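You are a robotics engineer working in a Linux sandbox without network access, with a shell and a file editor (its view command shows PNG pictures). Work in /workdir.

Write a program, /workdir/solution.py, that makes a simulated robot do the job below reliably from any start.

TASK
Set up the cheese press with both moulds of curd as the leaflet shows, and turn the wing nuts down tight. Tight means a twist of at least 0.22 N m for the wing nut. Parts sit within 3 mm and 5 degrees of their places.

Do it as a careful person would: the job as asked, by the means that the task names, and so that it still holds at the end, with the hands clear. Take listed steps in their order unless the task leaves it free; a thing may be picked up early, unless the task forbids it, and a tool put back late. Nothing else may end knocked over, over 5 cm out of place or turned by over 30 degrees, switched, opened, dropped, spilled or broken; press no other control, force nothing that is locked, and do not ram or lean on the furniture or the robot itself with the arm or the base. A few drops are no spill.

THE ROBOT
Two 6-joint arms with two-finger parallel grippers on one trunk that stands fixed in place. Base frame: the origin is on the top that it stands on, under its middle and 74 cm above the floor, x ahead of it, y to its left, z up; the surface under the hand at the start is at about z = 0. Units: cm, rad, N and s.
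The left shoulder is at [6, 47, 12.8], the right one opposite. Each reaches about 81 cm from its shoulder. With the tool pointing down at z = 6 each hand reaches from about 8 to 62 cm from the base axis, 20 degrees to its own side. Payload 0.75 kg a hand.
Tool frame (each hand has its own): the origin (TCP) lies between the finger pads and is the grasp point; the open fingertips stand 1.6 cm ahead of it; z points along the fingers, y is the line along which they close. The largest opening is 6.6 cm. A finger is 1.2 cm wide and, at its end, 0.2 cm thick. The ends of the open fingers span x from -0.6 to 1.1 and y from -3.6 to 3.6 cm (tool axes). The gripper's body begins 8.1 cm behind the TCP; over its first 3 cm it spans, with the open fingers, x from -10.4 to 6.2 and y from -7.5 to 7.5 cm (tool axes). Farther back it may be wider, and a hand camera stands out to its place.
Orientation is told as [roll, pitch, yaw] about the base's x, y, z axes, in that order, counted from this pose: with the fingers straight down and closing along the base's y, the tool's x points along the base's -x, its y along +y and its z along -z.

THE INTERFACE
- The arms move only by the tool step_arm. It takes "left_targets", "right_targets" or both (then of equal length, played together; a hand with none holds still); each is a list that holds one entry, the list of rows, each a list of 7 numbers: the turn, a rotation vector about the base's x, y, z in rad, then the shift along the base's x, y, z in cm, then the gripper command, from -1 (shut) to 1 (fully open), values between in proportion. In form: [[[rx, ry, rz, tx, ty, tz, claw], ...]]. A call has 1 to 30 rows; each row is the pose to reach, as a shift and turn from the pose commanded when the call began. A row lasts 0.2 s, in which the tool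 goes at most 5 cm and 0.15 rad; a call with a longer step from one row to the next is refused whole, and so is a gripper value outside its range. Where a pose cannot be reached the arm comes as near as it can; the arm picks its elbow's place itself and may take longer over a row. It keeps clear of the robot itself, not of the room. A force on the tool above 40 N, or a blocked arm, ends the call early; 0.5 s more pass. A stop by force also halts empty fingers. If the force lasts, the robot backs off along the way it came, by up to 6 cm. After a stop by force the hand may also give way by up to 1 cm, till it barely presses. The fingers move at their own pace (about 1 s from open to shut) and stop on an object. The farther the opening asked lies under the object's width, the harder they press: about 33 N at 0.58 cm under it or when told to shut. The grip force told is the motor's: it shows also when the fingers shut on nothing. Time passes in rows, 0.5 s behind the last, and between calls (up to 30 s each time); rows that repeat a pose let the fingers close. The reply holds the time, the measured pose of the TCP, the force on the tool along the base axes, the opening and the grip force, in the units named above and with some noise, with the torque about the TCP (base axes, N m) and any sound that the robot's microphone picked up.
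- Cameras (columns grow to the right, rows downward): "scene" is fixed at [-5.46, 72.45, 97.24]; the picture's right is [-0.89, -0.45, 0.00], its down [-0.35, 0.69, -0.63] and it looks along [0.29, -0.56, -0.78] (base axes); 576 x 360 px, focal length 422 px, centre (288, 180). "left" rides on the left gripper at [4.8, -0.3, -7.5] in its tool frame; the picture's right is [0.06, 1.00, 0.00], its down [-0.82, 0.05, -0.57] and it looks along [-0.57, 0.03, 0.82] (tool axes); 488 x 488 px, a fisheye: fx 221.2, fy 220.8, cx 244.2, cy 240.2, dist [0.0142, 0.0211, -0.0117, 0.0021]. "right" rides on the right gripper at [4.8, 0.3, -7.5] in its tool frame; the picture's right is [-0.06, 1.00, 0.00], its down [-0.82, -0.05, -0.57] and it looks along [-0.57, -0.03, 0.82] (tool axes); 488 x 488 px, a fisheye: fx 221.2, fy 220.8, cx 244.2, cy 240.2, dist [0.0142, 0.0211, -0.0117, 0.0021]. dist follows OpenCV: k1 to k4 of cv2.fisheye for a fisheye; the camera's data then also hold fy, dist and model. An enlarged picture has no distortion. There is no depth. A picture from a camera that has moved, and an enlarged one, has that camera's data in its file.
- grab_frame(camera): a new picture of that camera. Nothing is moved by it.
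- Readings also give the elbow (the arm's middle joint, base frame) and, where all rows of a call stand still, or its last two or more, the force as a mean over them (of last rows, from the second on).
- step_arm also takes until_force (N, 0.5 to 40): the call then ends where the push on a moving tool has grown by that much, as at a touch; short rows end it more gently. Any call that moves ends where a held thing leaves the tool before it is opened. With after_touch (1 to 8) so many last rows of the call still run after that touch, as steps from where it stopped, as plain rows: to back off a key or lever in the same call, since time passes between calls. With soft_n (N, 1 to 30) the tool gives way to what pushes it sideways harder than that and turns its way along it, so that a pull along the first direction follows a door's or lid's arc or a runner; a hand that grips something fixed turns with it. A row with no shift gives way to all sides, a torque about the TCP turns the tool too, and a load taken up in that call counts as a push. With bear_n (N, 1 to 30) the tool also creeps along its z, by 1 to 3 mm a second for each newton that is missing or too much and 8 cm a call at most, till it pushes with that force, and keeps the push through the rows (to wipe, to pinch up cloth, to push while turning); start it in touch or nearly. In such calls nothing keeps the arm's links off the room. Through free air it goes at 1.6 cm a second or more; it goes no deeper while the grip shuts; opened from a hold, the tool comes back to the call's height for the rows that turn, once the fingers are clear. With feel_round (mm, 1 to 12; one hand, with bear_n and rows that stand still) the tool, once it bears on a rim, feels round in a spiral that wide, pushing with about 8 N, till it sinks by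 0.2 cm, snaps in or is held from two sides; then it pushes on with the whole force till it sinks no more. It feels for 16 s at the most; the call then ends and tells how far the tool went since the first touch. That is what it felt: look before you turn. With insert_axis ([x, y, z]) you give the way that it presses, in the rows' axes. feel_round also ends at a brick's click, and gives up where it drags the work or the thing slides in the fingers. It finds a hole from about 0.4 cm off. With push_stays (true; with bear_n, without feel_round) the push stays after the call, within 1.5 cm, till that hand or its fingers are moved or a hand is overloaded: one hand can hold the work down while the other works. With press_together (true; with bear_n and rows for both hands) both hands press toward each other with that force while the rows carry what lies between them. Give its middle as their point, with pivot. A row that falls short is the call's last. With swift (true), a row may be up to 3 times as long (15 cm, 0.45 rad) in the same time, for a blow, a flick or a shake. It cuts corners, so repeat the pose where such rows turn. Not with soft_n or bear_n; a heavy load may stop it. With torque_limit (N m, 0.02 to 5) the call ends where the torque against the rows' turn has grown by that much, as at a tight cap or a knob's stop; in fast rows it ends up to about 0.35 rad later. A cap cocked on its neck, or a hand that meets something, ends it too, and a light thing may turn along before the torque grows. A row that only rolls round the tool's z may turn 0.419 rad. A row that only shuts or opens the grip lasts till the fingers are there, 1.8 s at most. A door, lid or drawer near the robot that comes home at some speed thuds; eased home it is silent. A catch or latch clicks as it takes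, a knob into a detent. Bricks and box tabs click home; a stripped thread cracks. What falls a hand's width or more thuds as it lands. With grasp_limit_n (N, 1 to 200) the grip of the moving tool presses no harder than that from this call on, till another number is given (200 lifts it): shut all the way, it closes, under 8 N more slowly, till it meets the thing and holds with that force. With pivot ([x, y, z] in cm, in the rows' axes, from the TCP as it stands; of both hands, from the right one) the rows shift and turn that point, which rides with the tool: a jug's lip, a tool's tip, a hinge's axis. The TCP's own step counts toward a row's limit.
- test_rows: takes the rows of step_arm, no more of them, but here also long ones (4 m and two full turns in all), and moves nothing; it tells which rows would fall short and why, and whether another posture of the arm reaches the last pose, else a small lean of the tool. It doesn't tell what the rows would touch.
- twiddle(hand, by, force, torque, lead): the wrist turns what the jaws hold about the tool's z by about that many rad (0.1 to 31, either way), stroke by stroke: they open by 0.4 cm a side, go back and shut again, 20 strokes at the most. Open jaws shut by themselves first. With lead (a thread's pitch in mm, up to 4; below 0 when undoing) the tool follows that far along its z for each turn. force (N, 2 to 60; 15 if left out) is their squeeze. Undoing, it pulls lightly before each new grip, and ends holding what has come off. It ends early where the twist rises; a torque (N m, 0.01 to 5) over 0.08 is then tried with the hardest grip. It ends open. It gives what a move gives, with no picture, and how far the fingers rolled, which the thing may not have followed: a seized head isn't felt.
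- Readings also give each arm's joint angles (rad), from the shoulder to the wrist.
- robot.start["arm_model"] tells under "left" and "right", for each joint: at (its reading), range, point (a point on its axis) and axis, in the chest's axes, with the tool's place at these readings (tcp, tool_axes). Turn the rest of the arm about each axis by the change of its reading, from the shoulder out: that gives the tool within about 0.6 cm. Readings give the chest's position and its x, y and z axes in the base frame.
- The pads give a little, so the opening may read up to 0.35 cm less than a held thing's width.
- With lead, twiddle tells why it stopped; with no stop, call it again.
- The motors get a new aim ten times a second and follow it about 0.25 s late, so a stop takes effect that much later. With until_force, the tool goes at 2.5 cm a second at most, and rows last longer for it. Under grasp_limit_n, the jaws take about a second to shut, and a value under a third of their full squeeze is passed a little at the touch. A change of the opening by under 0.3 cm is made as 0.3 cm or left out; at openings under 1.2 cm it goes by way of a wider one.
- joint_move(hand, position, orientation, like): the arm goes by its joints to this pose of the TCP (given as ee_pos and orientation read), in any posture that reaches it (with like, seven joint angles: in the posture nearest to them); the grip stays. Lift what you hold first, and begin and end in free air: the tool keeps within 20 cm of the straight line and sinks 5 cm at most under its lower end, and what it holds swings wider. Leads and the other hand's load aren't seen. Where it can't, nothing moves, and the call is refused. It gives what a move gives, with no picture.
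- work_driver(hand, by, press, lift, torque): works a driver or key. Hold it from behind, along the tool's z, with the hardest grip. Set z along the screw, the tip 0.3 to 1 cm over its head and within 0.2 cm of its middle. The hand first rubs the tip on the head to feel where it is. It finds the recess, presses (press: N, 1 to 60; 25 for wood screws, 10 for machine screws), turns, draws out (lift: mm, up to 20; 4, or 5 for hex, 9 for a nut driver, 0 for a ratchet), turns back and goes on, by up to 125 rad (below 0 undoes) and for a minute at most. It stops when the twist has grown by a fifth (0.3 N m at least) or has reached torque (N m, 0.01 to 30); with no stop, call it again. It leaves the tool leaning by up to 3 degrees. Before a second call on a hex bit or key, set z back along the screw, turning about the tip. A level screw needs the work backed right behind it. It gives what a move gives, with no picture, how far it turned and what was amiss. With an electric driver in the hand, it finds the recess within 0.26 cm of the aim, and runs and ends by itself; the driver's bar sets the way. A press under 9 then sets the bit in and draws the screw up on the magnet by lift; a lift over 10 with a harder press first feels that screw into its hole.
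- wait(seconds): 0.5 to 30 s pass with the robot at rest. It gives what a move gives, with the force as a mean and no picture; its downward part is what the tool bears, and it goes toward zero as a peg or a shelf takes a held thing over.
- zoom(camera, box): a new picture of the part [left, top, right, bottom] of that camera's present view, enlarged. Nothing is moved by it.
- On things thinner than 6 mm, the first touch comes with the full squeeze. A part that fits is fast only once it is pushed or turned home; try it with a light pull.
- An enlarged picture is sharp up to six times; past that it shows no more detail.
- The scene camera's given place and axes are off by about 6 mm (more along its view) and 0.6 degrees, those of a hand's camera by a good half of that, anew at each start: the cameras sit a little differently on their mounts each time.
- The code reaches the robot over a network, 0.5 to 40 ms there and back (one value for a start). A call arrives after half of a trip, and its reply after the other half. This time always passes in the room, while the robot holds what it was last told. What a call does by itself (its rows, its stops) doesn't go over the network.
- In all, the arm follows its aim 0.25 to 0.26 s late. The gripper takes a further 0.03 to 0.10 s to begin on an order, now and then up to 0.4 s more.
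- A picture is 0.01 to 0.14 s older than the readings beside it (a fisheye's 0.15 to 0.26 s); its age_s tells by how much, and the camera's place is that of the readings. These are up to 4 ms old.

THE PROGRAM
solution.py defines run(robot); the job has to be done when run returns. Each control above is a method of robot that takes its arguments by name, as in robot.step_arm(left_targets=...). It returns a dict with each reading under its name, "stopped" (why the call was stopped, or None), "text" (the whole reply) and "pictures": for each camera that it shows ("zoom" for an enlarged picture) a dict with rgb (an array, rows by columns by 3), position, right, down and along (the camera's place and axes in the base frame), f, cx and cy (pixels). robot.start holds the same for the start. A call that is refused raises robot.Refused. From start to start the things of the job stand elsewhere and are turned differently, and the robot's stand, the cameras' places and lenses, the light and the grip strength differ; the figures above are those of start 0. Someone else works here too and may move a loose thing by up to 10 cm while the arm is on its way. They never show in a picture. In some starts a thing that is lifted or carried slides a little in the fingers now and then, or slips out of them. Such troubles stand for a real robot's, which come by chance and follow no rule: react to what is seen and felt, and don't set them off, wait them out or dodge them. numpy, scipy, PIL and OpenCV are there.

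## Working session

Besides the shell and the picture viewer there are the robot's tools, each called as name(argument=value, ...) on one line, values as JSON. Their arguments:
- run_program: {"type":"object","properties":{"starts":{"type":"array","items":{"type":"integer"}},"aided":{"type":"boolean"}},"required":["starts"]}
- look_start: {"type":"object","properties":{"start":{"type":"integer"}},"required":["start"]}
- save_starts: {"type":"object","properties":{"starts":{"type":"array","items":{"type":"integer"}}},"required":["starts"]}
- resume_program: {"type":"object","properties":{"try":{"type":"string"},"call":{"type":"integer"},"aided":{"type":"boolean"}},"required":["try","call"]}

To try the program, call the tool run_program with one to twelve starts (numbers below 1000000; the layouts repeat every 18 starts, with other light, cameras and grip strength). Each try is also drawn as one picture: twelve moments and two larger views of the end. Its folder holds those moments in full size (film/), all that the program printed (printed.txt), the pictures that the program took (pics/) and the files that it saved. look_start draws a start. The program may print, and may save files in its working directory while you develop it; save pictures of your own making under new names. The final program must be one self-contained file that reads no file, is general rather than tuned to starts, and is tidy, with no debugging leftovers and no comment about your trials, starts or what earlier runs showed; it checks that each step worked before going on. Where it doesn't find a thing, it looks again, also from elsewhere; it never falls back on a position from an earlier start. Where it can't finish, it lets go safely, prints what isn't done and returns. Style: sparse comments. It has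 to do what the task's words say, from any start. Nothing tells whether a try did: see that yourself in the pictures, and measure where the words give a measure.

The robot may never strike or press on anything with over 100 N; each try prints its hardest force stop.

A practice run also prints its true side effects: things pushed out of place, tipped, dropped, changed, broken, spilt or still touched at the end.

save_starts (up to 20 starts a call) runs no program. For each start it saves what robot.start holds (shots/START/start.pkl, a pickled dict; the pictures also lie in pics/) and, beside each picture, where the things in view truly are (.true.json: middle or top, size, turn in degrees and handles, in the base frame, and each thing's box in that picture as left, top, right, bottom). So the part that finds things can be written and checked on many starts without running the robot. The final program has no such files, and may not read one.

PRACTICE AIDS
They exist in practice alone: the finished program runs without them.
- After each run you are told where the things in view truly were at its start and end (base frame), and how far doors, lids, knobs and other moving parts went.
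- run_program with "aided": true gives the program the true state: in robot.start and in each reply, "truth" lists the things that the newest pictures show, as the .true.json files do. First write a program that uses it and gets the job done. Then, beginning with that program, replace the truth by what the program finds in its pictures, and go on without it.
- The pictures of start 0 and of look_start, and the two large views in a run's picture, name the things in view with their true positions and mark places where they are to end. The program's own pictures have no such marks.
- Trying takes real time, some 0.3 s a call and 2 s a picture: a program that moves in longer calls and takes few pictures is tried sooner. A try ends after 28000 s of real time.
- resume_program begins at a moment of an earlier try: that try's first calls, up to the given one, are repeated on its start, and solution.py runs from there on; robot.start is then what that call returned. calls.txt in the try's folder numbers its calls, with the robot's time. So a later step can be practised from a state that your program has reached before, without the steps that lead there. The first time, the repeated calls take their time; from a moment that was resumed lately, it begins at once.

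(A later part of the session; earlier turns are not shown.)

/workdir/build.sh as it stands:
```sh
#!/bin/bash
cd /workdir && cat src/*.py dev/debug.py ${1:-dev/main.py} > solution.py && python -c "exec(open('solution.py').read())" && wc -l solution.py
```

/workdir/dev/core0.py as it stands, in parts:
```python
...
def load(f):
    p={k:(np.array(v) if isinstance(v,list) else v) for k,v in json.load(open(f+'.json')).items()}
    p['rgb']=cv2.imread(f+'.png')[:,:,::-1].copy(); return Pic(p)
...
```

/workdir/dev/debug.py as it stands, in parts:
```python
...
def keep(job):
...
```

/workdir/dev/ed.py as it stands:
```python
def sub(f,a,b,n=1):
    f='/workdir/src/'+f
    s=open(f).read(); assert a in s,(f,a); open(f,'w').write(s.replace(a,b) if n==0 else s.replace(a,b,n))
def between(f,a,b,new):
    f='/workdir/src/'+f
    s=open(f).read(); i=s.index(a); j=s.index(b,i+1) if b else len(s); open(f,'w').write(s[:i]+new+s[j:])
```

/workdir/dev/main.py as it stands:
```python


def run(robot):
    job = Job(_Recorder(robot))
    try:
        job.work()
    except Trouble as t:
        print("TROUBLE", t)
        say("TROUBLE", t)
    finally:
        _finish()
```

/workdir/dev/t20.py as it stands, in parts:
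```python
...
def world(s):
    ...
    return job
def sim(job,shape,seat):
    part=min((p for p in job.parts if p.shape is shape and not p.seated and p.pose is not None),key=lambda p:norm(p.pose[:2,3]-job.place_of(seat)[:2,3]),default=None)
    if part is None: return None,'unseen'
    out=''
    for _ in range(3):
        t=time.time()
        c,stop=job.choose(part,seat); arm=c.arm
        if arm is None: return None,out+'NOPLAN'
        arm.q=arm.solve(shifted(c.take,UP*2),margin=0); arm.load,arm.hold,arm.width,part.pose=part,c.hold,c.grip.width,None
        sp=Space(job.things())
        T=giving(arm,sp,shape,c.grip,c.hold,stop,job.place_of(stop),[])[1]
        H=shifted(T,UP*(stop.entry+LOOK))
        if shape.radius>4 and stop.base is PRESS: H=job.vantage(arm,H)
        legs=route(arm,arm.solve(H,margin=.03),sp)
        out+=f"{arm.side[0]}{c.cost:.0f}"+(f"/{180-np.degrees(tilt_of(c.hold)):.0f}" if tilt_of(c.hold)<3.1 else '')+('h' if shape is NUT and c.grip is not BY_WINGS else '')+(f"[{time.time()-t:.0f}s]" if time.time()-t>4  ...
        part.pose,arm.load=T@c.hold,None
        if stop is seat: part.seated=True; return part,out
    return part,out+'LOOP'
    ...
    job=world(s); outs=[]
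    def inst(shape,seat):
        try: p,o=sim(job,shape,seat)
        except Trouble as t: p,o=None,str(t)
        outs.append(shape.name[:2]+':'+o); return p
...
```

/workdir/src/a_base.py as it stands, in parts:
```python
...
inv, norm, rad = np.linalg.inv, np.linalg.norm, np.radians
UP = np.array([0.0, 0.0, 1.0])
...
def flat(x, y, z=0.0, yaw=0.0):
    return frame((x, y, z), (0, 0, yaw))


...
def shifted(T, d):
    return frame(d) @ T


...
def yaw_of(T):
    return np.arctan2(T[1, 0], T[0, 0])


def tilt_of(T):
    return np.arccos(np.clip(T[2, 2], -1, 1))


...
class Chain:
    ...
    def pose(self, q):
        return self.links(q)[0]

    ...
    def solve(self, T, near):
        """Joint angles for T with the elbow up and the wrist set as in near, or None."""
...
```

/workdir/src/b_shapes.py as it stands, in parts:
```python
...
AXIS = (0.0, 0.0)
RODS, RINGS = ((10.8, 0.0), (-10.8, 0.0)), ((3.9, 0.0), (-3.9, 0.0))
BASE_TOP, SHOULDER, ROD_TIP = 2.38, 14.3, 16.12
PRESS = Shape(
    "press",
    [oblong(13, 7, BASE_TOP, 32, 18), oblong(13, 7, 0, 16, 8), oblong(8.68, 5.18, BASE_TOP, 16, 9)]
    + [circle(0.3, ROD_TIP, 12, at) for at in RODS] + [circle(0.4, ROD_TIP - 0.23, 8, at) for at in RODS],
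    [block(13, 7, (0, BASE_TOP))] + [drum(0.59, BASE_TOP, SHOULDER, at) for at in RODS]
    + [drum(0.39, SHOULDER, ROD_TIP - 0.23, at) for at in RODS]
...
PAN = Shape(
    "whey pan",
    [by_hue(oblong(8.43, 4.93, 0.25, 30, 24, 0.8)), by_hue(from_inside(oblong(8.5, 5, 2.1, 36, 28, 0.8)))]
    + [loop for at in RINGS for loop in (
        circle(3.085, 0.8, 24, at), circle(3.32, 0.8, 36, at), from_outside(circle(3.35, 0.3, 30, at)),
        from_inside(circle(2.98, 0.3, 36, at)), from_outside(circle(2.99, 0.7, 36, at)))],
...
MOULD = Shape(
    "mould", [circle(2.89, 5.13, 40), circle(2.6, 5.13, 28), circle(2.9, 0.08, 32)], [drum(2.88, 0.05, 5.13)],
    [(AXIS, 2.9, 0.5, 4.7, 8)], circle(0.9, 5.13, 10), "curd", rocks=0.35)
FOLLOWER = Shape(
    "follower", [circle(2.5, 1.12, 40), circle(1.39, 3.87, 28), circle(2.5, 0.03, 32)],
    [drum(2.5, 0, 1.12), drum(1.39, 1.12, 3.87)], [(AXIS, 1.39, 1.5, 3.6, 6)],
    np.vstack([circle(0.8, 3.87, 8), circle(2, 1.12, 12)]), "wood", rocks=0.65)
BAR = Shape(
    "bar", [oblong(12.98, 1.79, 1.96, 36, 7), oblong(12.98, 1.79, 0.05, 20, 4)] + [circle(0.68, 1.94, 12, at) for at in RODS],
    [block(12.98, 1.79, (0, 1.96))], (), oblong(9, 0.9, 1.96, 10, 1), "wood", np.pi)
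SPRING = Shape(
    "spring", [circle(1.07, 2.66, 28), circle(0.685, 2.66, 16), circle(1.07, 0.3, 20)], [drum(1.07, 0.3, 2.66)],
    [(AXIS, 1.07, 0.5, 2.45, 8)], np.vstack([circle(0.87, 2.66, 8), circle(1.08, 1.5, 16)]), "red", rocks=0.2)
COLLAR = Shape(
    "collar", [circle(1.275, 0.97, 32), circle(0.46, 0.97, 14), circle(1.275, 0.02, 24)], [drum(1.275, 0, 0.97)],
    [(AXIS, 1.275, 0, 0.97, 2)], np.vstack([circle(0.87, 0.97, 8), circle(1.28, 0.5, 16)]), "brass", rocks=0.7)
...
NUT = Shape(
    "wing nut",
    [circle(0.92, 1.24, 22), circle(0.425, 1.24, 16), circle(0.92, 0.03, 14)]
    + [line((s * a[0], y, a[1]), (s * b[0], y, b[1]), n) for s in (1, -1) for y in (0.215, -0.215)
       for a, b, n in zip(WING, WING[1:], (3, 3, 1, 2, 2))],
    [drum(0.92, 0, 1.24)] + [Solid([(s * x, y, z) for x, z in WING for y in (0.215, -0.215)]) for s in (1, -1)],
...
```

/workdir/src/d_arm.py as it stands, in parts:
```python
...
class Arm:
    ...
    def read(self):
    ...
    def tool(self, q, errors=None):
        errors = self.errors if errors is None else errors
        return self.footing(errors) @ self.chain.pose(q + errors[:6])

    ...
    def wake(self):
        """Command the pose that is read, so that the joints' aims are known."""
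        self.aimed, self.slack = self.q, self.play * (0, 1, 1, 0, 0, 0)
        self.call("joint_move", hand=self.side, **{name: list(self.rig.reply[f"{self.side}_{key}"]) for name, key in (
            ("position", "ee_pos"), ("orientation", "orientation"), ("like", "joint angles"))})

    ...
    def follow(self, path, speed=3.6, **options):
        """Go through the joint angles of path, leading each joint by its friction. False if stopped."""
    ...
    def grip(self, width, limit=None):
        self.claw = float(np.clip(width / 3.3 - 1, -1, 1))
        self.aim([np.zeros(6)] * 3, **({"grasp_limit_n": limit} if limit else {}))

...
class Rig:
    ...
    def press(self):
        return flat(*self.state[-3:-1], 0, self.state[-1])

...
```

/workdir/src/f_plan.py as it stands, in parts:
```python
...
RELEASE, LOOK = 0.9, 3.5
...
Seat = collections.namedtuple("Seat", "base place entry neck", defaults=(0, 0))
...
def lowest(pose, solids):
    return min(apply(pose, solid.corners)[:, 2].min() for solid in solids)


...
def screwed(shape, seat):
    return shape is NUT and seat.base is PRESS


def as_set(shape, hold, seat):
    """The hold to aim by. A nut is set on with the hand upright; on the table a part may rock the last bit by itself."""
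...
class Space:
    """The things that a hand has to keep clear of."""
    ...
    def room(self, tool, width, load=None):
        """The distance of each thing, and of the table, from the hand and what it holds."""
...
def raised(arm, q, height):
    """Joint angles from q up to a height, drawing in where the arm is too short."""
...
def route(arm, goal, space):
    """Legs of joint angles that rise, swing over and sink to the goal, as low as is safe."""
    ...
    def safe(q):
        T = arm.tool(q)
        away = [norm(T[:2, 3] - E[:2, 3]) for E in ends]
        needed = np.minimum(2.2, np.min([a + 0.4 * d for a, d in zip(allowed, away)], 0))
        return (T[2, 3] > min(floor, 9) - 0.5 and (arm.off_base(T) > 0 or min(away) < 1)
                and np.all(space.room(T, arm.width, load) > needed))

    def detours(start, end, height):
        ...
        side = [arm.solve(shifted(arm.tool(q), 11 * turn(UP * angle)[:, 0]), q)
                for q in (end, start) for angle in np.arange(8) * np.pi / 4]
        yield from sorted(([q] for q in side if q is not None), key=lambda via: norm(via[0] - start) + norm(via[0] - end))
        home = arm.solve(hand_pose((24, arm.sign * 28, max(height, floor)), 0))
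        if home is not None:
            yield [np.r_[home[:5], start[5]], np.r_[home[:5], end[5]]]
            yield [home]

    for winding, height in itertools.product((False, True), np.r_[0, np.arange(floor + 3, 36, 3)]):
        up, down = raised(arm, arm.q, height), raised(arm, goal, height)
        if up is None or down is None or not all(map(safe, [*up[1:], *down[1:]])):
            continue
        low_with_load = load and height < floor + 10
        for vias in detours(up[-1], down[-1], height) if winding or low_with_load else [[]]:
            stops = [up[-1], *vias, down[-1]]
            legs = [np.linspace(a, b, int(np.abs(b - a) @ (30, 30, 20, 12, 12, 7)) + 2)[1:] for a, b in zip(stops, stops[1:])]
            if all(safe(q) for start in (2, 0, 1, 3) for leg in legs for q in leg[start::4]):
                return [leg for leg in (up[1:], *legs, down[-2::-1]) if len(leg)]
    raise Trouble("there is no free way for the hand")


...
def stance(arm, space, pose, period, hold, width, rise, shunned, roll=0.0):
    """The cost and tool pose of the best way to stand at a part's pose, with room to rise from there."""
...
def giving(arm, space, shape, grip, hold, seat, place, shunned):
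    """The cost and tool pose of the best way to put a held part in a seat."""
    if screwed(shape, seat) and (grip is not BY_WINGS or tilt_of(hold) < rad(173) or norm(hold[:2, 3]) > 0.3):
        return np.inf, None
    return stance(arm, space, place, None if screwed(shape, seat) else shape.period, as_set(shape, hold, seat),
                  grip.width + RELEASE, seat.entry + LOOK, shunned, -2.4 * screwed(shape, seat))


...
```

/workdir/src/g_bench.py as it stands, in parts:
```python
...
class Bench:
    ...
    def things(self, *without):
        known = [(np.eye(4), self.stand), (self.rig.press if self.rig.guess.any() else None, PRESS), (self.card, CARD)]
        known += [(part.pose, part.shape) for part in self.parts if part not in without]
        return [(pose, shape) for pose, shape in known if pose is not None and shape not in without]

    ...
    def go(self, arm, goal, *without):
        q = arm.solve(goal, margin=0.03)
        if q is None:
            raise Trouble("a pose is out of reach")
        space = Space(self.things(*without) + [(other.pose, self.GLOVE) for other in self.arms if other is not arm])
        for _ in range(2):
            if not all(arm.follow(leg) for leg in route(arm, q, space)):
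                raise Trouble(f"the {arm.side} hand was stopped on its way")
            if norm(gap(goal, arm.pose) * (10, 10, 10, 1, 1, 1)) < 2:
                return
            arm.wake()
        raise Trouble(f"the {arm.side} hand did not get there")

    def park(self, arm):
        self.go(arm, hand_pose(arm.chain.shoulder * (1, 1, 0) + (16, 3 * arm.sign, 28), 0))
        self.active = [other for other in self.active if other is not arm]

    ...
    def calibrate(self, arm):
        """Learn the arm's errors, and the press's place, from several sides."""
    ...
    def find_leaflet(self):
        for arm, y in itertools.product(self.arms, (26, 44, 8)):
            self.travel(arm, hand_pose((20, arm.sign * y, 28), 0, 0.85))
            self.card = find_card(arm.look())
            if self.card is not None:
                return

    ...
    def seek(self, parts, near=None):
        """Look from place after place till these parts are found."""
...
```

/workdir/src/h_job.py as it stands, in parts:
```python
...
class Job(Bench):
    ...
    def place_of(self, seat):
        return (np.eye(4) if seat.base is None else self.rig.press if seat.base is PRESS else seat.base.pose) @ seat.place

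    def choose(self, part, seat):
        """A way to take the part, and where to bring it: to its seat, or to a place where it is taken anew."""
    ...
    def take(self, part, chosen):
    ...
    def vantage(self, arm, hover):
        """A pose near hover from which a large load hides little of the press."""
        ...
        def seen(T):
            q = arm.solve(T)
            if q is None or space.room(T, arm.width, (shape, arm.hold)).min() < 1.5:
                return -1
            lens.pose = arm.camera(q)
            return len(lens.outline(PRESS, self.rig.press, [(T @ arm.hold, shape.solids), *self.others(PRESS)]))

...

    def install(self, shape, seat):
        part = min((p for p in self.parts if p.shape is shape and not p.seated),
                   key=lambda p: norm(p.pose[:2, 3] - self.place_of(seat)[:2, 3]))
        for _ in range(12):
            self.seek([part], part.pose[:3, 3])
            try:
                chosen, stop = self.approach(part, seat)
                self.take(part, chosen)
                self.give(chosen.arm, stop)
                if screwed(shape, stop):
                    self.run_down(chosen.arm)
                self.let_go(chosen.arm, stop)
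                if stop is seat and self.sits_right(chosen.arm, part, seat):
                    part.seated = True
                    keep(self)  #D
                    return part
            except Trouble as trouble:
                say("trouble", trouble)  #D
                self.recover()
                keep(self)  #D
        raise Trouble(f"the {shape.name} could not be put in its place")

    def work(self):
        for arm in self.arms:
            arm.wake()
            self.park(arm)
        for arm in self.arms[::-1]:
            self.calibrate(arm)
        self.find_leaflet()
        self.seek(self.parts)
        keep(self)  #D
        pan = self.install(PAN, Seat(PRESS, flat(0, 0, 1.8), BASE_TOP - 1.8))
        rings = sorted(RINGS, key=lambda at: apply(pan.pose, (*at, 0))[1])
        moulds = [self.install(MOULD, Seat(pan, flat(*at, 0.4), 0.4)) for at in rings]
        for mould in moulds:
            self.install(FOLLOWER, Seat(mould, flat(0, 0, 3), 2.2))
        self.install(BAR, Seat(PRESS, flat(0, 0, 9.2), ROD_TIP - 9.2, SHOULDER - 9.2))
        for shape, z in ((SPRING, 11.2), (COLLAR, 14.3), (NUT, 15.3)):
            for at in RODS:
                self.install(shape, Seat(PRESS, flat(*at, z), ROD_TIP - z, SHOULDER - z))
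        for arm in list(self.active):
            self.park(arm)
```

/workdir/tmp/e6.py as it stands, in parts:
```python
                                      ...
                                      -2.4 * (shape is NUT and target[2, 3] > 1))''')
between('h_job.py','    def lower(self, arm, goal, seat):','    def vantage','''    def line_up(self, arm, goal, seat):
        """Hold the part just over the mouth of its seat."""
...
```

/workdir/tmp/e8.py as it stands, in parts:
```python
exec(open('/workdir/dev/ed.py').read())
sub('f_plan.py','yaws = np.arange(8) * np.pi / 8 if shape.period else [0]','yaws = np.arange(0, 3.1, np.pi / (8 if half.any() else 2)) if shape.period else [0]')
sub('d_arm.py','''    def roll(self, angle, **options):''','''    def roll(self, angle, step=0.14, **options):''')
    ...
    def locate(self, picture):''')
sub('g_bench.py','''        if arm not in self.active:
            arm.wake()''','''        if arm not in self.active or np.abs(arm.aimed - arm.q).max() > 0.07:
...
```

```bash
cd /workdir && cat > /tmp/k.py <<'E'
exec(open('/workdir/dev/t20.py').read().split("if __name__")[0])
for s in (4,7,16):
  job=world(s); seat=Seat(PRESS,flat(0,0,1.8),.58); part=job.parts[0]; shape=PAN
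  c,stop=job.choose(part,seat); arm=c.arm
  print(s,job.rig.press[:2,3],part.pose[:3,3],yaw_of(part.pose),c.cost,c.take[:3,3],np.degrees(tilt_of(c.take)),stop is seat)
  arm.q=arm.solve(shifted(c.take,UP*2),margin=0); arm.load,arm.hold,arm.width,part.pose=part,c.hold,c.grip.width,None
  sp=Space(job.things())
  T=giving(arm,sp,shape,c.grip,c.hold,stop,job.place_of(stop),[])[1]
  H=job.vantage(arm,shifted(T,UP*(stop.entry+LOOK)))
  print(T[:3,3],H[:3,3],arm.q,arm.solve(H))
  print([s.name[:4] for _,s in job.things()])
  for X in (arm.pose,H): print(sp.room(X,arm.width,(PAN,arm.hold)))
  for h in range(6,36,3):
    for q in (arm.q,arm.solve(H)):
      p=raised(arm,q,h)
      print(h,None if p is None else (arm.tool(p[-1])[:3,3],sp.room(arm.tool(p[-1]),arm.width,(PAN,arm.hold))[[0,1,-1]]),end=' ')
    print()
E
python /tmp/k.py
```

```text
4 [25. -5.] [21.4 22.6  0. ] -1.4660765716752369 2.90342443261755 [16.61 21.85  2.66] 180.0 True
[20.16 -5.25  4.46] [25.16 -5.25  8.54] [ 1.17 -0.07  2.31 -0.    0.91 -0.3 ] [ 1.22  0.8   0.8  -0.    1.54 -0.35]
['stan', 'pres', 'leaf', 'bar', 'foll', 'foll', 'moul', 'moul', 'spri', 'spri', 'coll', 'coll', 'wing', 'wing']
[9.   5.68 9.   9.   4.08 5.52 2.22 2.94 9.   9.   9.   9.   9.   9.   2.  ]
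[9.   1.52 9.   9.   9.   9.   9.   9.   9.   9.   9.   9.   9.   9.   5.88]
6 (array([16.63, 21.84,  6.  ]), array([9.  , 5.68, 3.34])) 6 (array([25.17, -5.25,  8.54]), array([9.  , 1.52, 5.88])) 
9 (array([16.63, 21.84,  9.  ]), array([9.  , 5.89, 6.34])) 9 (array([25.17, -5.25,  9.  ]), array([9.  , 1.73, 6.34])) 
12 (array([16.62, 21.84, 12.  ]), array([9.  , 8.01, 9.34])) 12 (array([25.17, -5.25, 12.  ]), array([9.  , 1.73, 9.34])) 
15 (array([16.62, 21.84, 15.  ]), array([ 9.  ,  8.01, 12.34])) 15 (array([25.17, -5.25, 15.  ]), array([ 9.  ,  1.73, 12.34])) 
18 (array([16.62, 21.84, 18.  ]), array([ 9.  ,  9.  , 15.34])) 18 (array([24.83, -4.31, 18.  ]), array([ 9.  ,  0.99, 15.34])) 
21 (array([16.62, 21.85, 21.  ]), array([ 9.  ,  9.  , 18.34])) 21 (array([24.14, -2.43, 21.  ]), array([ 9.  ,  2.22, 18.34])) 
24 (array([16.62, 21.85, 24.  ]), array([ 9.  ,  9.  , 21.34])) 24 (array([23.79, -1.49, 24.  ]), array([ 9.  ,  5.22, 21.34])) 
27 (array([16.62, 21.85, 27.  ]), array([ 9.  ,  9.  , 24.34])) 27 (array([23.1 ,  0.39, 27.  ]), array([ 9.  ,  8.22, 24.34])) 
30 (array([16.62, 21.85, 30.  ]), array([ 9.  ,  9.  , 27.34])) 30 (array([22.07,  3.2 , 30.  ]), array([ 9.  ,  9.  , 27.34])) 
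33 (array([16.62, 21.85, 33.  ]), array([ 9.  ,  9.  , 30.34])) 33 (array([21.38,  5.08, 33.  ]), array([ 9.  ,  9.  , 30.34])) 
7 [25. -5.] [12.8 19.7  0. ] -1.6929693744344996 2.9004070335743157 [ 7.97 20.04  2.66] 179.99999914622634 True
[20.16 -5.25  4.46] [25.16 -5.25  8.54] [ 1.5  -0.08  2.32 -0.    0.9  -0.2 ] [ 1.22  0.8   0.8  -0.    1.54 -0.35]
['stan', 'pres', 'leaf', 'bar', 'foll', 'foll', 'moul', 'moul', 'spri', 'spri', 'coll', 'coll', 'wing', 'wing']
[9.   2.5  9.   9.   9.   9.   9.   5.05 9.   9.   9.   9.   9.   9.   2.  ]
[9.   1.52 4.37 9.   9.   9.   9.   9.   9.   9.   9.   9.   9.   9.   5.88]
6 (array([ 7.96, 20.04,  6.  ]), array([9.  , 2.5 , 3.34])) 6 (array([25.16, -5.25,  8.54]), array([9.  , 1.52, 5.88])) 
9 (array([ 7.96, 20.04,  9.  ]), array([9.  , 9.  , 6.34])) 9 (array([25.16, -5.25,  9.  ]), array([9.  , 1.73, 6.34])) 
12 (array([ 7.96, 20.04, 12.  ]), array([9.  , 9.  , 9.34])) 12 (array([25.16, -5.25, 12.  ]), array([9.  , 1.73, 9.34])) 
15 (array([ 7.96, 20.04, 15.  ]), array([ 9.  ,  9.  , 12.34])) 15 (array([25.16, -5.25, 15.  ]), array([ 9.  ,  1.73, 12.34])) 
18 (array([ 7.96, 20.04, 18.  ]), array([ 9.  ,  9.  , 15.34])) 18 (array([24.81, -4.32, 18.  ]), array([ 9.  ,  1.  , 15.34])) 
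21 (array([ 7.96, 20.04, 21.  ]), array([ 9.  ,  9.  , 18.34])) 21 (array([24.12, -2.44, 21.  ]), array([ 9.  ,  2.22, 18.34])) 
24 (array([ 7.96, 20.04, 24.  ]), array([ 9.  ,  9.  , 21.34])) 24 (array([23.78, -1.5 , 24.  ]), array([ 9.  ,  5.22, 21.34])) 
27 (array([ 7.96, 20.04, 27.  ]), array([ 9.  ,  9.  , 24.34])) 27 (array([23.09,  0.38, 27.  ]), array([ 9.  ,  8.22, 24.34])) 
30 (array([ 7.96, 20.04, 30.  ]), array([ 9.  ,  9.  , 27.34])) 30 (array([22.06,  3.2 , 30.  ]), array([ 9.  ,  9.  , 27.34])) 
33 (array([ 7.96, 20.04, 33.  ]), array([ 9.  ,  9.  , 30.34])) 33 (array([21.37,  5.07, 33.  ]), array([ 9.  ,  9.  , 30.34])) 
16 [25.3  -5.16] [12.6 18.3  0. ] -1.3439035240356338 2.918335732871639 [ 7.94 16.97  2.66] 179.99999879258172 True
[20.46 -5.41  4.46] [25.46 -5.41  8.54] [1.51 0.01 2.21 0.   0.92 0.16] [ 1.21  0.82  0.77 -0.    1.55 -0.36]
['stan', 'pres', 'leaf', 'bar', 'foll', 'foll', 'moul', 'moul', 'spri', 'spri', 'coll', 'coll', 'wing', 'wing']
[9.   3.   9.   9.   9.   9.   9.   9.   9.   9.   9.   9.   9.   9.   1.99]
[9.   1.52 9.   9.   9.   9.   2.81 9.   9.   9.   9.   9.   9.   9.   5.88]
6 (array([ 7.95, 16.98,  5.99]), array([9.  , 3.01, 3.33])) 6 (array([25.46, -5.41,  8.53]), array([9.  , 1.51, 5.87])) 
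9 (array([ 7.95, 16.98,  8.99]), array([9.  , 3.95, 6.33])) 9 (array([25.47, -5.41,  8.99]), array([9.  , 1.73, 6.33])) 
12 (array([ 7.95, 16.98, 11.99]), array([9.  , 9.  , 9.33])) 12 (array([25.47, -5.41, 11.99]), array([9.  , 1.73, 9.33])) 
15 (array([ 7.95, 16.98, 14.99]), array([ 9.  ,  9.  , 12.33])) 15 (array([25.47, -5.41, 14.99]), array([ 9.  ,  1.73, 12.33])) 
18 (array([ 7.95, 16.98, 17.99]), array([ 9.  ,  9.  , 15.33])) 18 (array([25.12, -4.48, 17.99]), array([ 9.  ,  0.99, 15.33])) 
21 (array([ 7.95, 16.98, 20.99]), array([ 9.  ,  9.  , 18.33])) 21 (array([24.42, -2.6 , 20.99]), array([ 9.  ,  2.21, 18.33])) 
24 (array([ 7.95, 16.98, 23.99]), array([ 9.  ,  9.  , 21.33])) 24 (array([23.73, -0.73, 23.99]), array([ 9.  ,  5.21, 21.33])) 
27 (array([ 7.95, 16.97, 26.99]), array([ 9.  ,  9.  , 24.33])) 27 (array([23.03,  1.15, 26.99]), array([ 9.  ,  8.21, 24.33])) 
30 (array([ 7.95, 16.97, 29.99]), array([ 9.  ,  9.  , 27.33])) 30 (array([22.33,  3.02, 29.99]), array([ 9.  ,  9.  , 27.33])) 
33 (array([ 7.95, 16.97, 32.99]), array([ 9.  ,  9.  , 30.33])) 33 (array([21.29,  5.83, 32.99]), array([ 9.  ,  9.  , 30.33])) 
```

```bash
cd /workdir && cat > /tmp/e.py <<'E'
exec(open('/workdir/dev/ed.py').read())
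sub('f_plan.py','''        needed = np.minimum(2.2, np.min([a + 0.4 * d for a, d in zip(allowed, away)], 0))''','''        needed = np.minimum(margin, np.min([a + 0.4 * d for a, d in zip(allowed, away)], 0))''')
sub('f_plan.py','''    for winding, height in itertools.product((False, True), np.r_[0, np.arange(floor + 3, 36, 3)]):
''','''    usual = 1.35 if load and load[0] is PAN else 2.2
    for (winding, margin), height in itertools.product(((False, usual), (True, usual), (True, 1.0)),
                                                       np.r_[0, np.arange(floor + 3, 36, 3)]):
''')
sub('g_bench.py','''            if not all(arm.follow(leg) for leg in route(arm, q, space)):''','''            if not all(arm.follow(leg, 2.4 if arm.load else 3.6) for leg in route(arm, q, space)):''')
between('h_job.py','    def install(self','        for _ in range(12):','''    def install(self, part, seat):
        shape = part.shape
''')
between('h_job.py','    def work(self)',None,'''    def install_all(self, shape, seats):
        """Share the parts of one kind out among their seats so that they are easiest to bring there."""
        parts = [part for part in self.parts if part.shape is shape]
        self.seek(parts)
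        costs = np.array([[min(99, self.choose(part, seat)[0].cost) for seat in seats] for part in parts])
        if np.trace(costs) > np.trace(costs[::-1]):
            parts, costs = parts[::-1], costs[::-1]
        for i in np.argsort(np.diag(costs)):
            self.install(parts[i], seats[i])
        return parts

    def work(self):
        for arm in self.arms:
            arm.wake()
            self.park(arm)
        for arm in self.arms[::-1]:
            self.calibrate(arm)
        self.find_leaflet()
        self.seek(self.parts)
        keep(self)  #D
        pan, = self.install_all(PAN, [Seat(PRESS, flat(0, 0, 1.8), BASE_TOP - 1.8)])
        moulds = self.install_all(MOULD, [Seat(pan, flat(*at, 0.4), 0.4) for at in RINGS])
        self.install_all(FOLLOWER, [Seat(mould, flat(0, 0, 3), 2.2) for mould in moulds])
        for shape, places, z in ((BAR, [AXIS], 9.2), (SPRING, RODS, 11.2), (COLLAR, RODS, 14.3), (NUT, RODS, 15.3)):
            self.install_all(shape, [Seat(PRESS, flat(*at, z), ROD_TIP - z, SHOULDER - z) for at in places])
        for arm in list(self.active):
            self.park(arm)
''')
E
python /tmp/e.py; python - <<'E'
s=open('/workdir/dev/t20.py').read()
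s=s.replace('''def sim(job,shape,seat):
    part=min((p for p in job.parts if p.shape is shape and not p.seated and p.pose is not None),key=lambda p:norm(p.pose[:2,3]-job.place_of(seat)[:2,3]),default=None)
    if part is None: return None,'unseen'
''','''def sim(job,part,seat):
    shape=part.shape
''')
s=s.replace("        legs=route(arm,arm.solve(H,margin=.03),sp)\n","        legs=route(arm,arm.solve(H,margin=.03),sp); top=max(lowest(arm.tool(q)@arm.hold,shape.solids) for l in legs for q in l)\n")
s=s.replace('''out+=f"{arm.side[0]}{c.cost:.0f}"''','''out+=f"{arm.side[0]}{c.cost:.0f}^{top:.0f}"''')
s=s[:s.index("    def inst(shape")]+'''    def inst(part,seat):
        try: p,o=sim(job,part,seat)
        except Trouble as t: p,o=None,str(t)
        outs.append(part.shape.name[:2]+':'+o); return p
    job.install=inst; job.seek=lambda *a:None
    pan, = job.install_all(PAN, [Seat(PRESS, flat(0, 0, 1.8), BASE_TOP - 1.8)])
    moulds = job.install_all(MOULD, [Seat(pan, flat(*at, 0.4), 0.4) for at in RINGS])
    job.install_all(FOLLOWER, [Seat(mould, flat(0, 0, 3), 2.2) for mould in moulds])
    for shape, places, z in ((BAR, [AXIS], 9.2), (SPRING, RODS, 11.2), (COLLAR, RODS, 14.3), (NUT, RODS, 15.3)):
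        job.install_all(shape, [Seat(PRESS, flat(*at, z), ROD_TIP - z, SHOULDER - z) for at in places])
    print(s,' '.join(outs),flush=True)
'''
open('/workdir/dev/t20.py','w').write(s)
E
time (python dev/t20.py 0 1 2 3 4 5 6 7 8 > /tmp/a.txt 2>&1 & python dev/t20.py 9 10 11 12 13 14 15 16 17 > /tmp/b.txt 2>&1; wait); cat /tmp/a.txt /tmp/b.txt
```

```text
0 wh:l3^31 mo:l1^9 mo:l2^11 fo:l4^12 fo:l4^13 ba:r1^20 sp:r1^20 sp:r6^20/30[5s] co:r2^20 co:l5^20/20 wi:r2^20 wi:r12^19/10h>12,6>l5^20
1 wh:l3^22 mo:l1^8 mo:l1^12 fo:l3^11 fo:l4^11 ba:r6^21>12,9>l1^23 sp:l2^20 sp:r2^20/10 co:r3^20/10 co:l4^20/20 wi:r2^20 wi:r5^5>15,-3>l2^20
2 wh:l3^21 mo:l1^12 mo:l2^11/10 fo:l4^11 fo:l4^11/10 ba:r2^20/10 sp:r3^20/10 sp:l3^20/10 co:r2^20 co:r6^5[4s]>15,-3>l2^20 wi:r1^20 wi:r8^7/10h>15,0>l1^20
3 wh:l3^20 mo:l1^7 mo:l2^12 fo:l4^11 fo:l4^12 ba:r1^20 sp:r2^20 sp:r6^10[5s]>12,6>l2^20 co:r2^20 co:r6^4[6s]>12,-9>l3^20 wi:r1^20 wi:r11^11/10h>12,6>l5^20
Traceback (most recent call last):
  File "/workdir/dev/t20.py", line 45, in <module>
    moulds = job.install_all(MOULD, [Seat(pan, flat(*at, 0.4), 0.4) for at in RINGS])
  File "<string>", line 1620, in install_all
  File "<string>", line 1300, in choose
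  File "<string>", line 1296, in place_of
ValueError: matmul: Input operand 0 does not have enough dimensions (has 0, gufunc core with signature (n?,k),(k,m?)->(n?,m?) requires 1)
9 wh:l3^19 mo:l1^12 mo:l2^13 fo:l4^11 fo:l4^13 ba:r1^20 sp:r1^20 sp:r6^20/30[5s] co:r2^20 co:r6^4[5s]>12,-9>l3^20 wi:r1^20 wi:r8^3/10h>9,-9>l3^20
10 wh:l3^20 mo:l1^10 mo:l2^21 fo:l4^12 fo:l4^12/10 ba:r1^20 sp:r1^20 sp:r7^20/30 co:r2^20 co:r5^20/20 wi:r6^3/10h>9,-21>r1^20 wi:r7^7/10h>36,0>l1^20
11 wh:l3^20 mo:l1^8 mo:l1^12 fo:l3^11 fo:l4^11 ba:r5^20>15,6>l1^23 sp:r2^20/10 sp:l3^20 co:l2^20 co:r3^20/10 wi:r2^20 wi:r5^4>15,-3>l2^20
12 wh:l3^21 mo:l1^13 mo:l2^12/10 fo:l4^11 fo:l4^13/10 ba:r2^20/10 sp:r1^20 sp:l3^20/10 co:r2^20 co:r6^6[4s]>15,-3>l2^20 wi:r1^20 wi:r7^6/10h>15,0>l1^20
13 wh:l3^23 mo:l1^13 mo:l2^11/10 fo:l4^11 fo:l5^11/10 ba:r1^23 sp:r1^20 sp:r3^20/10 co:r2^20 co:r3^20/10 wi:r6^21/10>9,12>l2^20 wi:r7^3/10h>9,-21>r1^20
14 wh:l3^19 mo:l1^9 mo:l1^12 fo:l4^11 fo:l4^13 ba:r2^20/10 sp:r2^20 sp:l4^20/20 co:r2^20 co:r6^4[7s]>12,-9>l3^20 wi:r1^20 wi:r8^5/10h>9,-9>l3^20
15 wh:l3^22 mo:l1^9 mo:l1^12 fo:l3^11 fo:l4^11 ba:r5^20/10>12,12>l1^23 sp:l2^20 sp:r2^20/10 co:l2^20 co:r3^20/10 wi:r2^20 wi:r5^4>15,-3>l2^20
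16 wh:l3^7 mo:l1^17 mo:l2^13/10 fo:l4^11 fo:l6^11/20[4s] ba:r1^23 sp:r2^20 sp:r4^20/20 co:r2^20 co:r4^20/10 wi:r1^20 wi:r10^14/10h>12,6>l4^20
17 wh:l3^19 mo:l1^9 mo:l1^12 fo:l4^11 fo:l4^13 ba:r2^20/10 sp:r2^20/10 sp:l6^20/20 co:r2^20 co:l3^20/10 wi:r2^20 wi:r7^6>9,-9>l3^20
real	5m57.007s
user	8m38.970s
sys	0m0.237s
```

```bash
cd /workdir && cat > /tmp/e.py <<'E'
exec(open('/workdir/dev/ed.py').read())
sub('f_plan.py','''    return stance(arm, space, place, None if screwed(shape, seat) else shape.period, as_set(shape, hold, seat),
                  grip.width + RELEASE, seat.entry + LOOK, shunned, -2.4 * screwed(shape, seat))''','''    rise = ROD_TIP - 1 if shape is PAN and seat.base is PRESS else seat.entry + LOOK
    return stance(arm, space, place, None if screwed(shape, seat) else shape.period, as_set(shape, hold, seat),
                  grip.width + RELEASE, rise, shunned, -2.4 * screwed(shape, seat))''')
sub('h_job.py','''            q = arm.solve(T)
            if q is None or space''','''            q, over_rods = arm.solve(T), arm.solve(shifted(T, UP * max(0, ROD_TIP + 4 - T[2, 3])), margin=0.02)
            if q is None or over_rods is None or space''')
E
python /tmp/e.py; cat > /tmp/k.py <<'E'
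exec(open('/workdir/dev/t20.py').read().split("if __name__")[0])
for s in (0,4,7,16,1):
  job=world(s); seat=Seat(PRESS,flat(0,0,1.8),.58); part=job.parts[0]; shape=PAN
  c,stop=job.choose(part,seat); arm=c.arm
  print(s,job.rig.press[:2,3],part.pose[:3,3],yaw_of(part.pose),c.cost,c.take[:3,3],np.degrees(tilt_of(c.take)),stop is seat)
  arm.q=arm.solve(shifted(c.take,UP*2),margin=0); arm.load,arm.hold,arm.width,part.pose=part,c.hold,c.grip.width,None
  sp=Space(job.things())
  T=giving(arm,sp,shape,c.grip,c.hold,stop,job.place_of(stop),[])[1]
  H=job.vantage(arm,shifted(T,UP*(stop.entry+LOOK)))
  print(T[:3,3],H[:3,3],arm.q,arm.solve(H))
  legs=route(arm,arm.solve(H),sp)
  for l in legs: print('   ',[arm.tool(q)[:3,3].round(0).tolist() for q in l[::max(1,len(l)//4)]],l[-1])
E
python /tmp/k.py
```

```text
0 [25.  0.] [ 8.5 16.8  0. ] -2.076941809873252 3.0176045949902472 [ 4.15 18.93  2.66] 180.0 True
[20.16 -0.25  4.46] [25.16 -0.25  8.54] [ 1.64 -0.05  2.28 -0.    0.91 -0.44] [ 1.19  0.59  1.18 -0.    1.37 -0.39]
    [[4.0, 19.0, 7.0], [4.0, 19.0, 13.0], [4.0, 19.0, 19.0], [4.0, 19.0, 25.0], [4.0, 19.0, 31.0]] [ 1.64 -0.22  1.51 -0.    1.85 -0.44]
    [[4.0, 19.0, 32.0], [8.0, 14.0, 33.0], [12.0, 9.0, 34.0], [17.0, 6.0, 33.0], [23.0, 5.0, 32.0]] [ 1.19  0.56  0.42 -0.    2.16 -0.39]
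    [[24.0, 3.0, 31.0], [25.0, -0.0, 25.0], [25.0, -0.0, 19.0], [25.0, -0.0, 13.0]] [ 1.19  0.59  1.18 -0.    1.37 -0.39]
4 [25. -5.] [21.4 22.6  0. ] -1.4660765716752369 3.740482073749261 [16.59 22.05  2.77] 169.99999999999997 True
[20.16 -5.04  4.57] [25.16 -5.04 11.65] [ 1.13 -0.18  2.43  0.09  0.73 -0.4 ] [ 1.2   0.62  1.03  0.07  1.33 -0.39]
    [[17.0, 22.0, 7.0], [17.0, 22.0, 11.0], [17.0, 22.0, 15.0], [17.0, 22.0, 19.0]] [ 1.13 -0.39  2.08  0.06  1.3  -0.35]
    [[17.0, 22.0, 20.0], [20.0, 14.0, 23.0], [22.0, 7.0, 24.0], [24.0, 0.0, 23.0], [25.0, -5.0, 20.0]] [ 1.2   0.65  0.71  0.06  1.62 -0.37]
    [[25.0, -5.0, 20.0], [25.0, -5.0, 18.0], [25.0, -5.0, 16.0], [25.0, -5.0, 14.0], [25.0, -5.0, 12.0]] [ 1.2   0.62  1.03  0.07  1.33 -0.39]
7 [25. -5.] [12.8 19.7  0. ] -1.6929693744344996 3.729976698639627 [ 7.99 20.25  2.77] 169.99999999999991 True
[20.16 -5.04  4.57] [25.16 -5.04  8.65] [ 1.47 -0.19  2.44  0.06  0.72 -0.27] [ 1.2   0.64  1.1   0.07  1.24 -0.39]
    [[8.0, 20.0, 7.0], [8.0, 20.0, 11.0], [8.0, 20.0, 15.0], [8.0, 20.0, 19.0]] [ 1.47 -0.41  2.09  0.04  1.29 -0.23]
    [[8.0, 20.0, 20.0], [11.0, 12.0, 23.0], [15.0, 5.0, 24.0], [20.0, -1.0, 23.0], [25.0, -5.0, 20.0]] [ 1.2   0.65  0.71  0.06  1.62 -0.37]
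    [[25.0, -5.0, 19.0], [25.0, -5.0, 17.0], [25.0, -5.0, 15.0], [25.0, -5.0, 13.0], [25.0, -5.0, 11.0], [25.0, -5.0, 9.0]] [ 1.2   0.64  1.1   0.07  1.24 -0.39]
16 [25.3  -5.16] [12.6 18.3  0. ] -1.3439035240356338 3.750813719344279 [ 7.89 17.17  2.77] 169.9999999999999 True
[20.46 -5.21  4.57] [25.46 -5.21 11.65] [ 1.53 -0.1   2.34 -0.05  0.72  0.22] [ 1.19  0.63  1.01  0.07  1.34 -0.39]
    [[8.0, 17.0, 7.0], [8.0, 17.0, 11.0], [8.0, 17.0, 15.0], [8.0, 17.0, 19.0]] [ 1.53 -0.3   2.   -0.03  1.27  0.19]
    [[8.0, 17.0, 20.0], [11.0, 9.0, 22.0], [15.0, 3.0, 23.0], [20.0, -2.0, 22.0]] [ 1.19  0.67  0.67  0.06  1.64 -0.37]
    [[25.0, -5.0, 20.0], [25.0, -5.0, 18.0], [25.0, -5.0, 16.0], [25.0, -5.0, 14.0], [25.0, -5.0, 12.0]] [ 1.19  0.63  1.01  0.07  1.34 -0.39]
1 [30. 10.] [21.5 34.7  0. ] -1.7278759594743862 2.9680587087014265 [26.32 34.19  2.66] 179.99999914622634 True
[25.16  9.75  4.46] [30.16  9.75  8.54] [ 0.56 -0.18  2.42  0.    0.9   1.98] [ 1.    0.36  1.56 -0.    1.22 -0.58]
    [[26.0, 34.0, 7.0], [26.0, 34.0, 11.0], [26.0, 34.0, 15.0], [26.0, 34.0, 19.0], [26.0, 34.0, 23.0]] [ 0.56 -0.39  1.97  0.    1.57  1.98]
    [[26.0, 34.0, 23.0], [29.0, 29.0, 24.0], [31.0, 23.0, 24.0], [31.0, 16.0, 24.0], [30.0, 10.0, 23.0]] [ 1.    0.3   1.17 -0.    1.67 -0.58]
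    [[30.0, 10.0, 23.0], [30.0, 10.0, 19.0], [30.0, 10.0, 15.0], [30.0, 10.0, 11.0]] [ 1.    0.36  1.56 -0.    1.22 -0.58]
```

```bash
cd /workdir && cat > /tmp/e.py <<'E'
exec(open('/workdir/dev/ed.py').read())
sub('f_plan.py','''        low_with_load = load and height < floor + 10
        for vias in detours(up[-1], down[-1], height) if winding or low_with_load else [[]]:''','''        for vias in detours(up[-1], down[-1], height) if winding or load else [[]]:''')
sub('f_plan.py','''    usual = 1.35 if load and load[0] is PAN else 2.2
    for (winding, margin), height in itertools.product(((False, usual), (True, usual), (True, 1.0)),
                                                       np.r_[0, np.arange(floor + 3, 36, 3)]):
''','''    passes = [(True, 1.35 if load[0] is PAN else 2.2)] if load else [(False, 2.2), (True, 2.2)]
    for (winding, margin), height in itertools.product(passes + [(True, 1.0)], np.r_[0, np.arange(floor + 3, 36, 3)]):
''')
sub('f_plan.py','if winding or load else [[]]','if winding else [[]]')
E
python /tmp/e.py; python /tmp/k.py | head -8; ./build.sh
```

```text
0 [25.  0.] [ 8.5 16.8  0. ] -2.076941809873252 3.0176045949902472 [ 4.15 18.93  2.66] 180.0 True
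[20.16 -0.25  4.46] [25.16 -0.25  8.54] [ 1.64 -0.05  2.28 -0.    0.91 -0.44] [ 1.19  0.59  1.18 -0.    1.37 -0.39]
    [[4.0, 19.0, 7.0], [4.0, 19.0, 11.0], [4.0, 19.0, 15.0], [4.0, 19.0, 19.0]] [ 1.64 -0.25  1.94 -0.    1.45 -0.44]
    [[5.0, 19.0, 20.0], [7.0, 18.0, 20.0], [10.0, 18.0, 20.0], [13.0, 19.0, 20.0], [15.0, 19.0, 20.0]] [ 1.26 -0.2   1.9  -0.    1.45 -0.82]
    [[15.0, 19.0, 20.0], [18.0, 13.0, 21.0], [20.0, 8.0, 22.0], [23.0, 4.0, 21.0], [25.0, 0.0, 20.0]] [ 1.19  0.58  0.82 -0.    1.74 -0.39]
    [[25.0, -0.0, 19.0], [25.0, -0.0, 17.0], [25.0, -0.0, 15.0], [25.0, -0.0, 13.0], [25.0, -0.0, 11.0], [25.0, -0.0, 9.0]] [ 1.19  0.59  1.18 -0.    1.37 -0.39]
4 [25. -5.] [21.4 22.6  0. ] -1.4660765716752369 3.740482073749261 [16.59 22.05  2.77] 169.99999999999997 True
[20.16 -5.04  4.57] [25.16 -5.04 11.65] [ 1.13 -0.18  2.43  0.09  0.73 -0.4 ] [ 1.2   0.62  1.03  0.07  1.33 -0.39]
1758 solution.py
```

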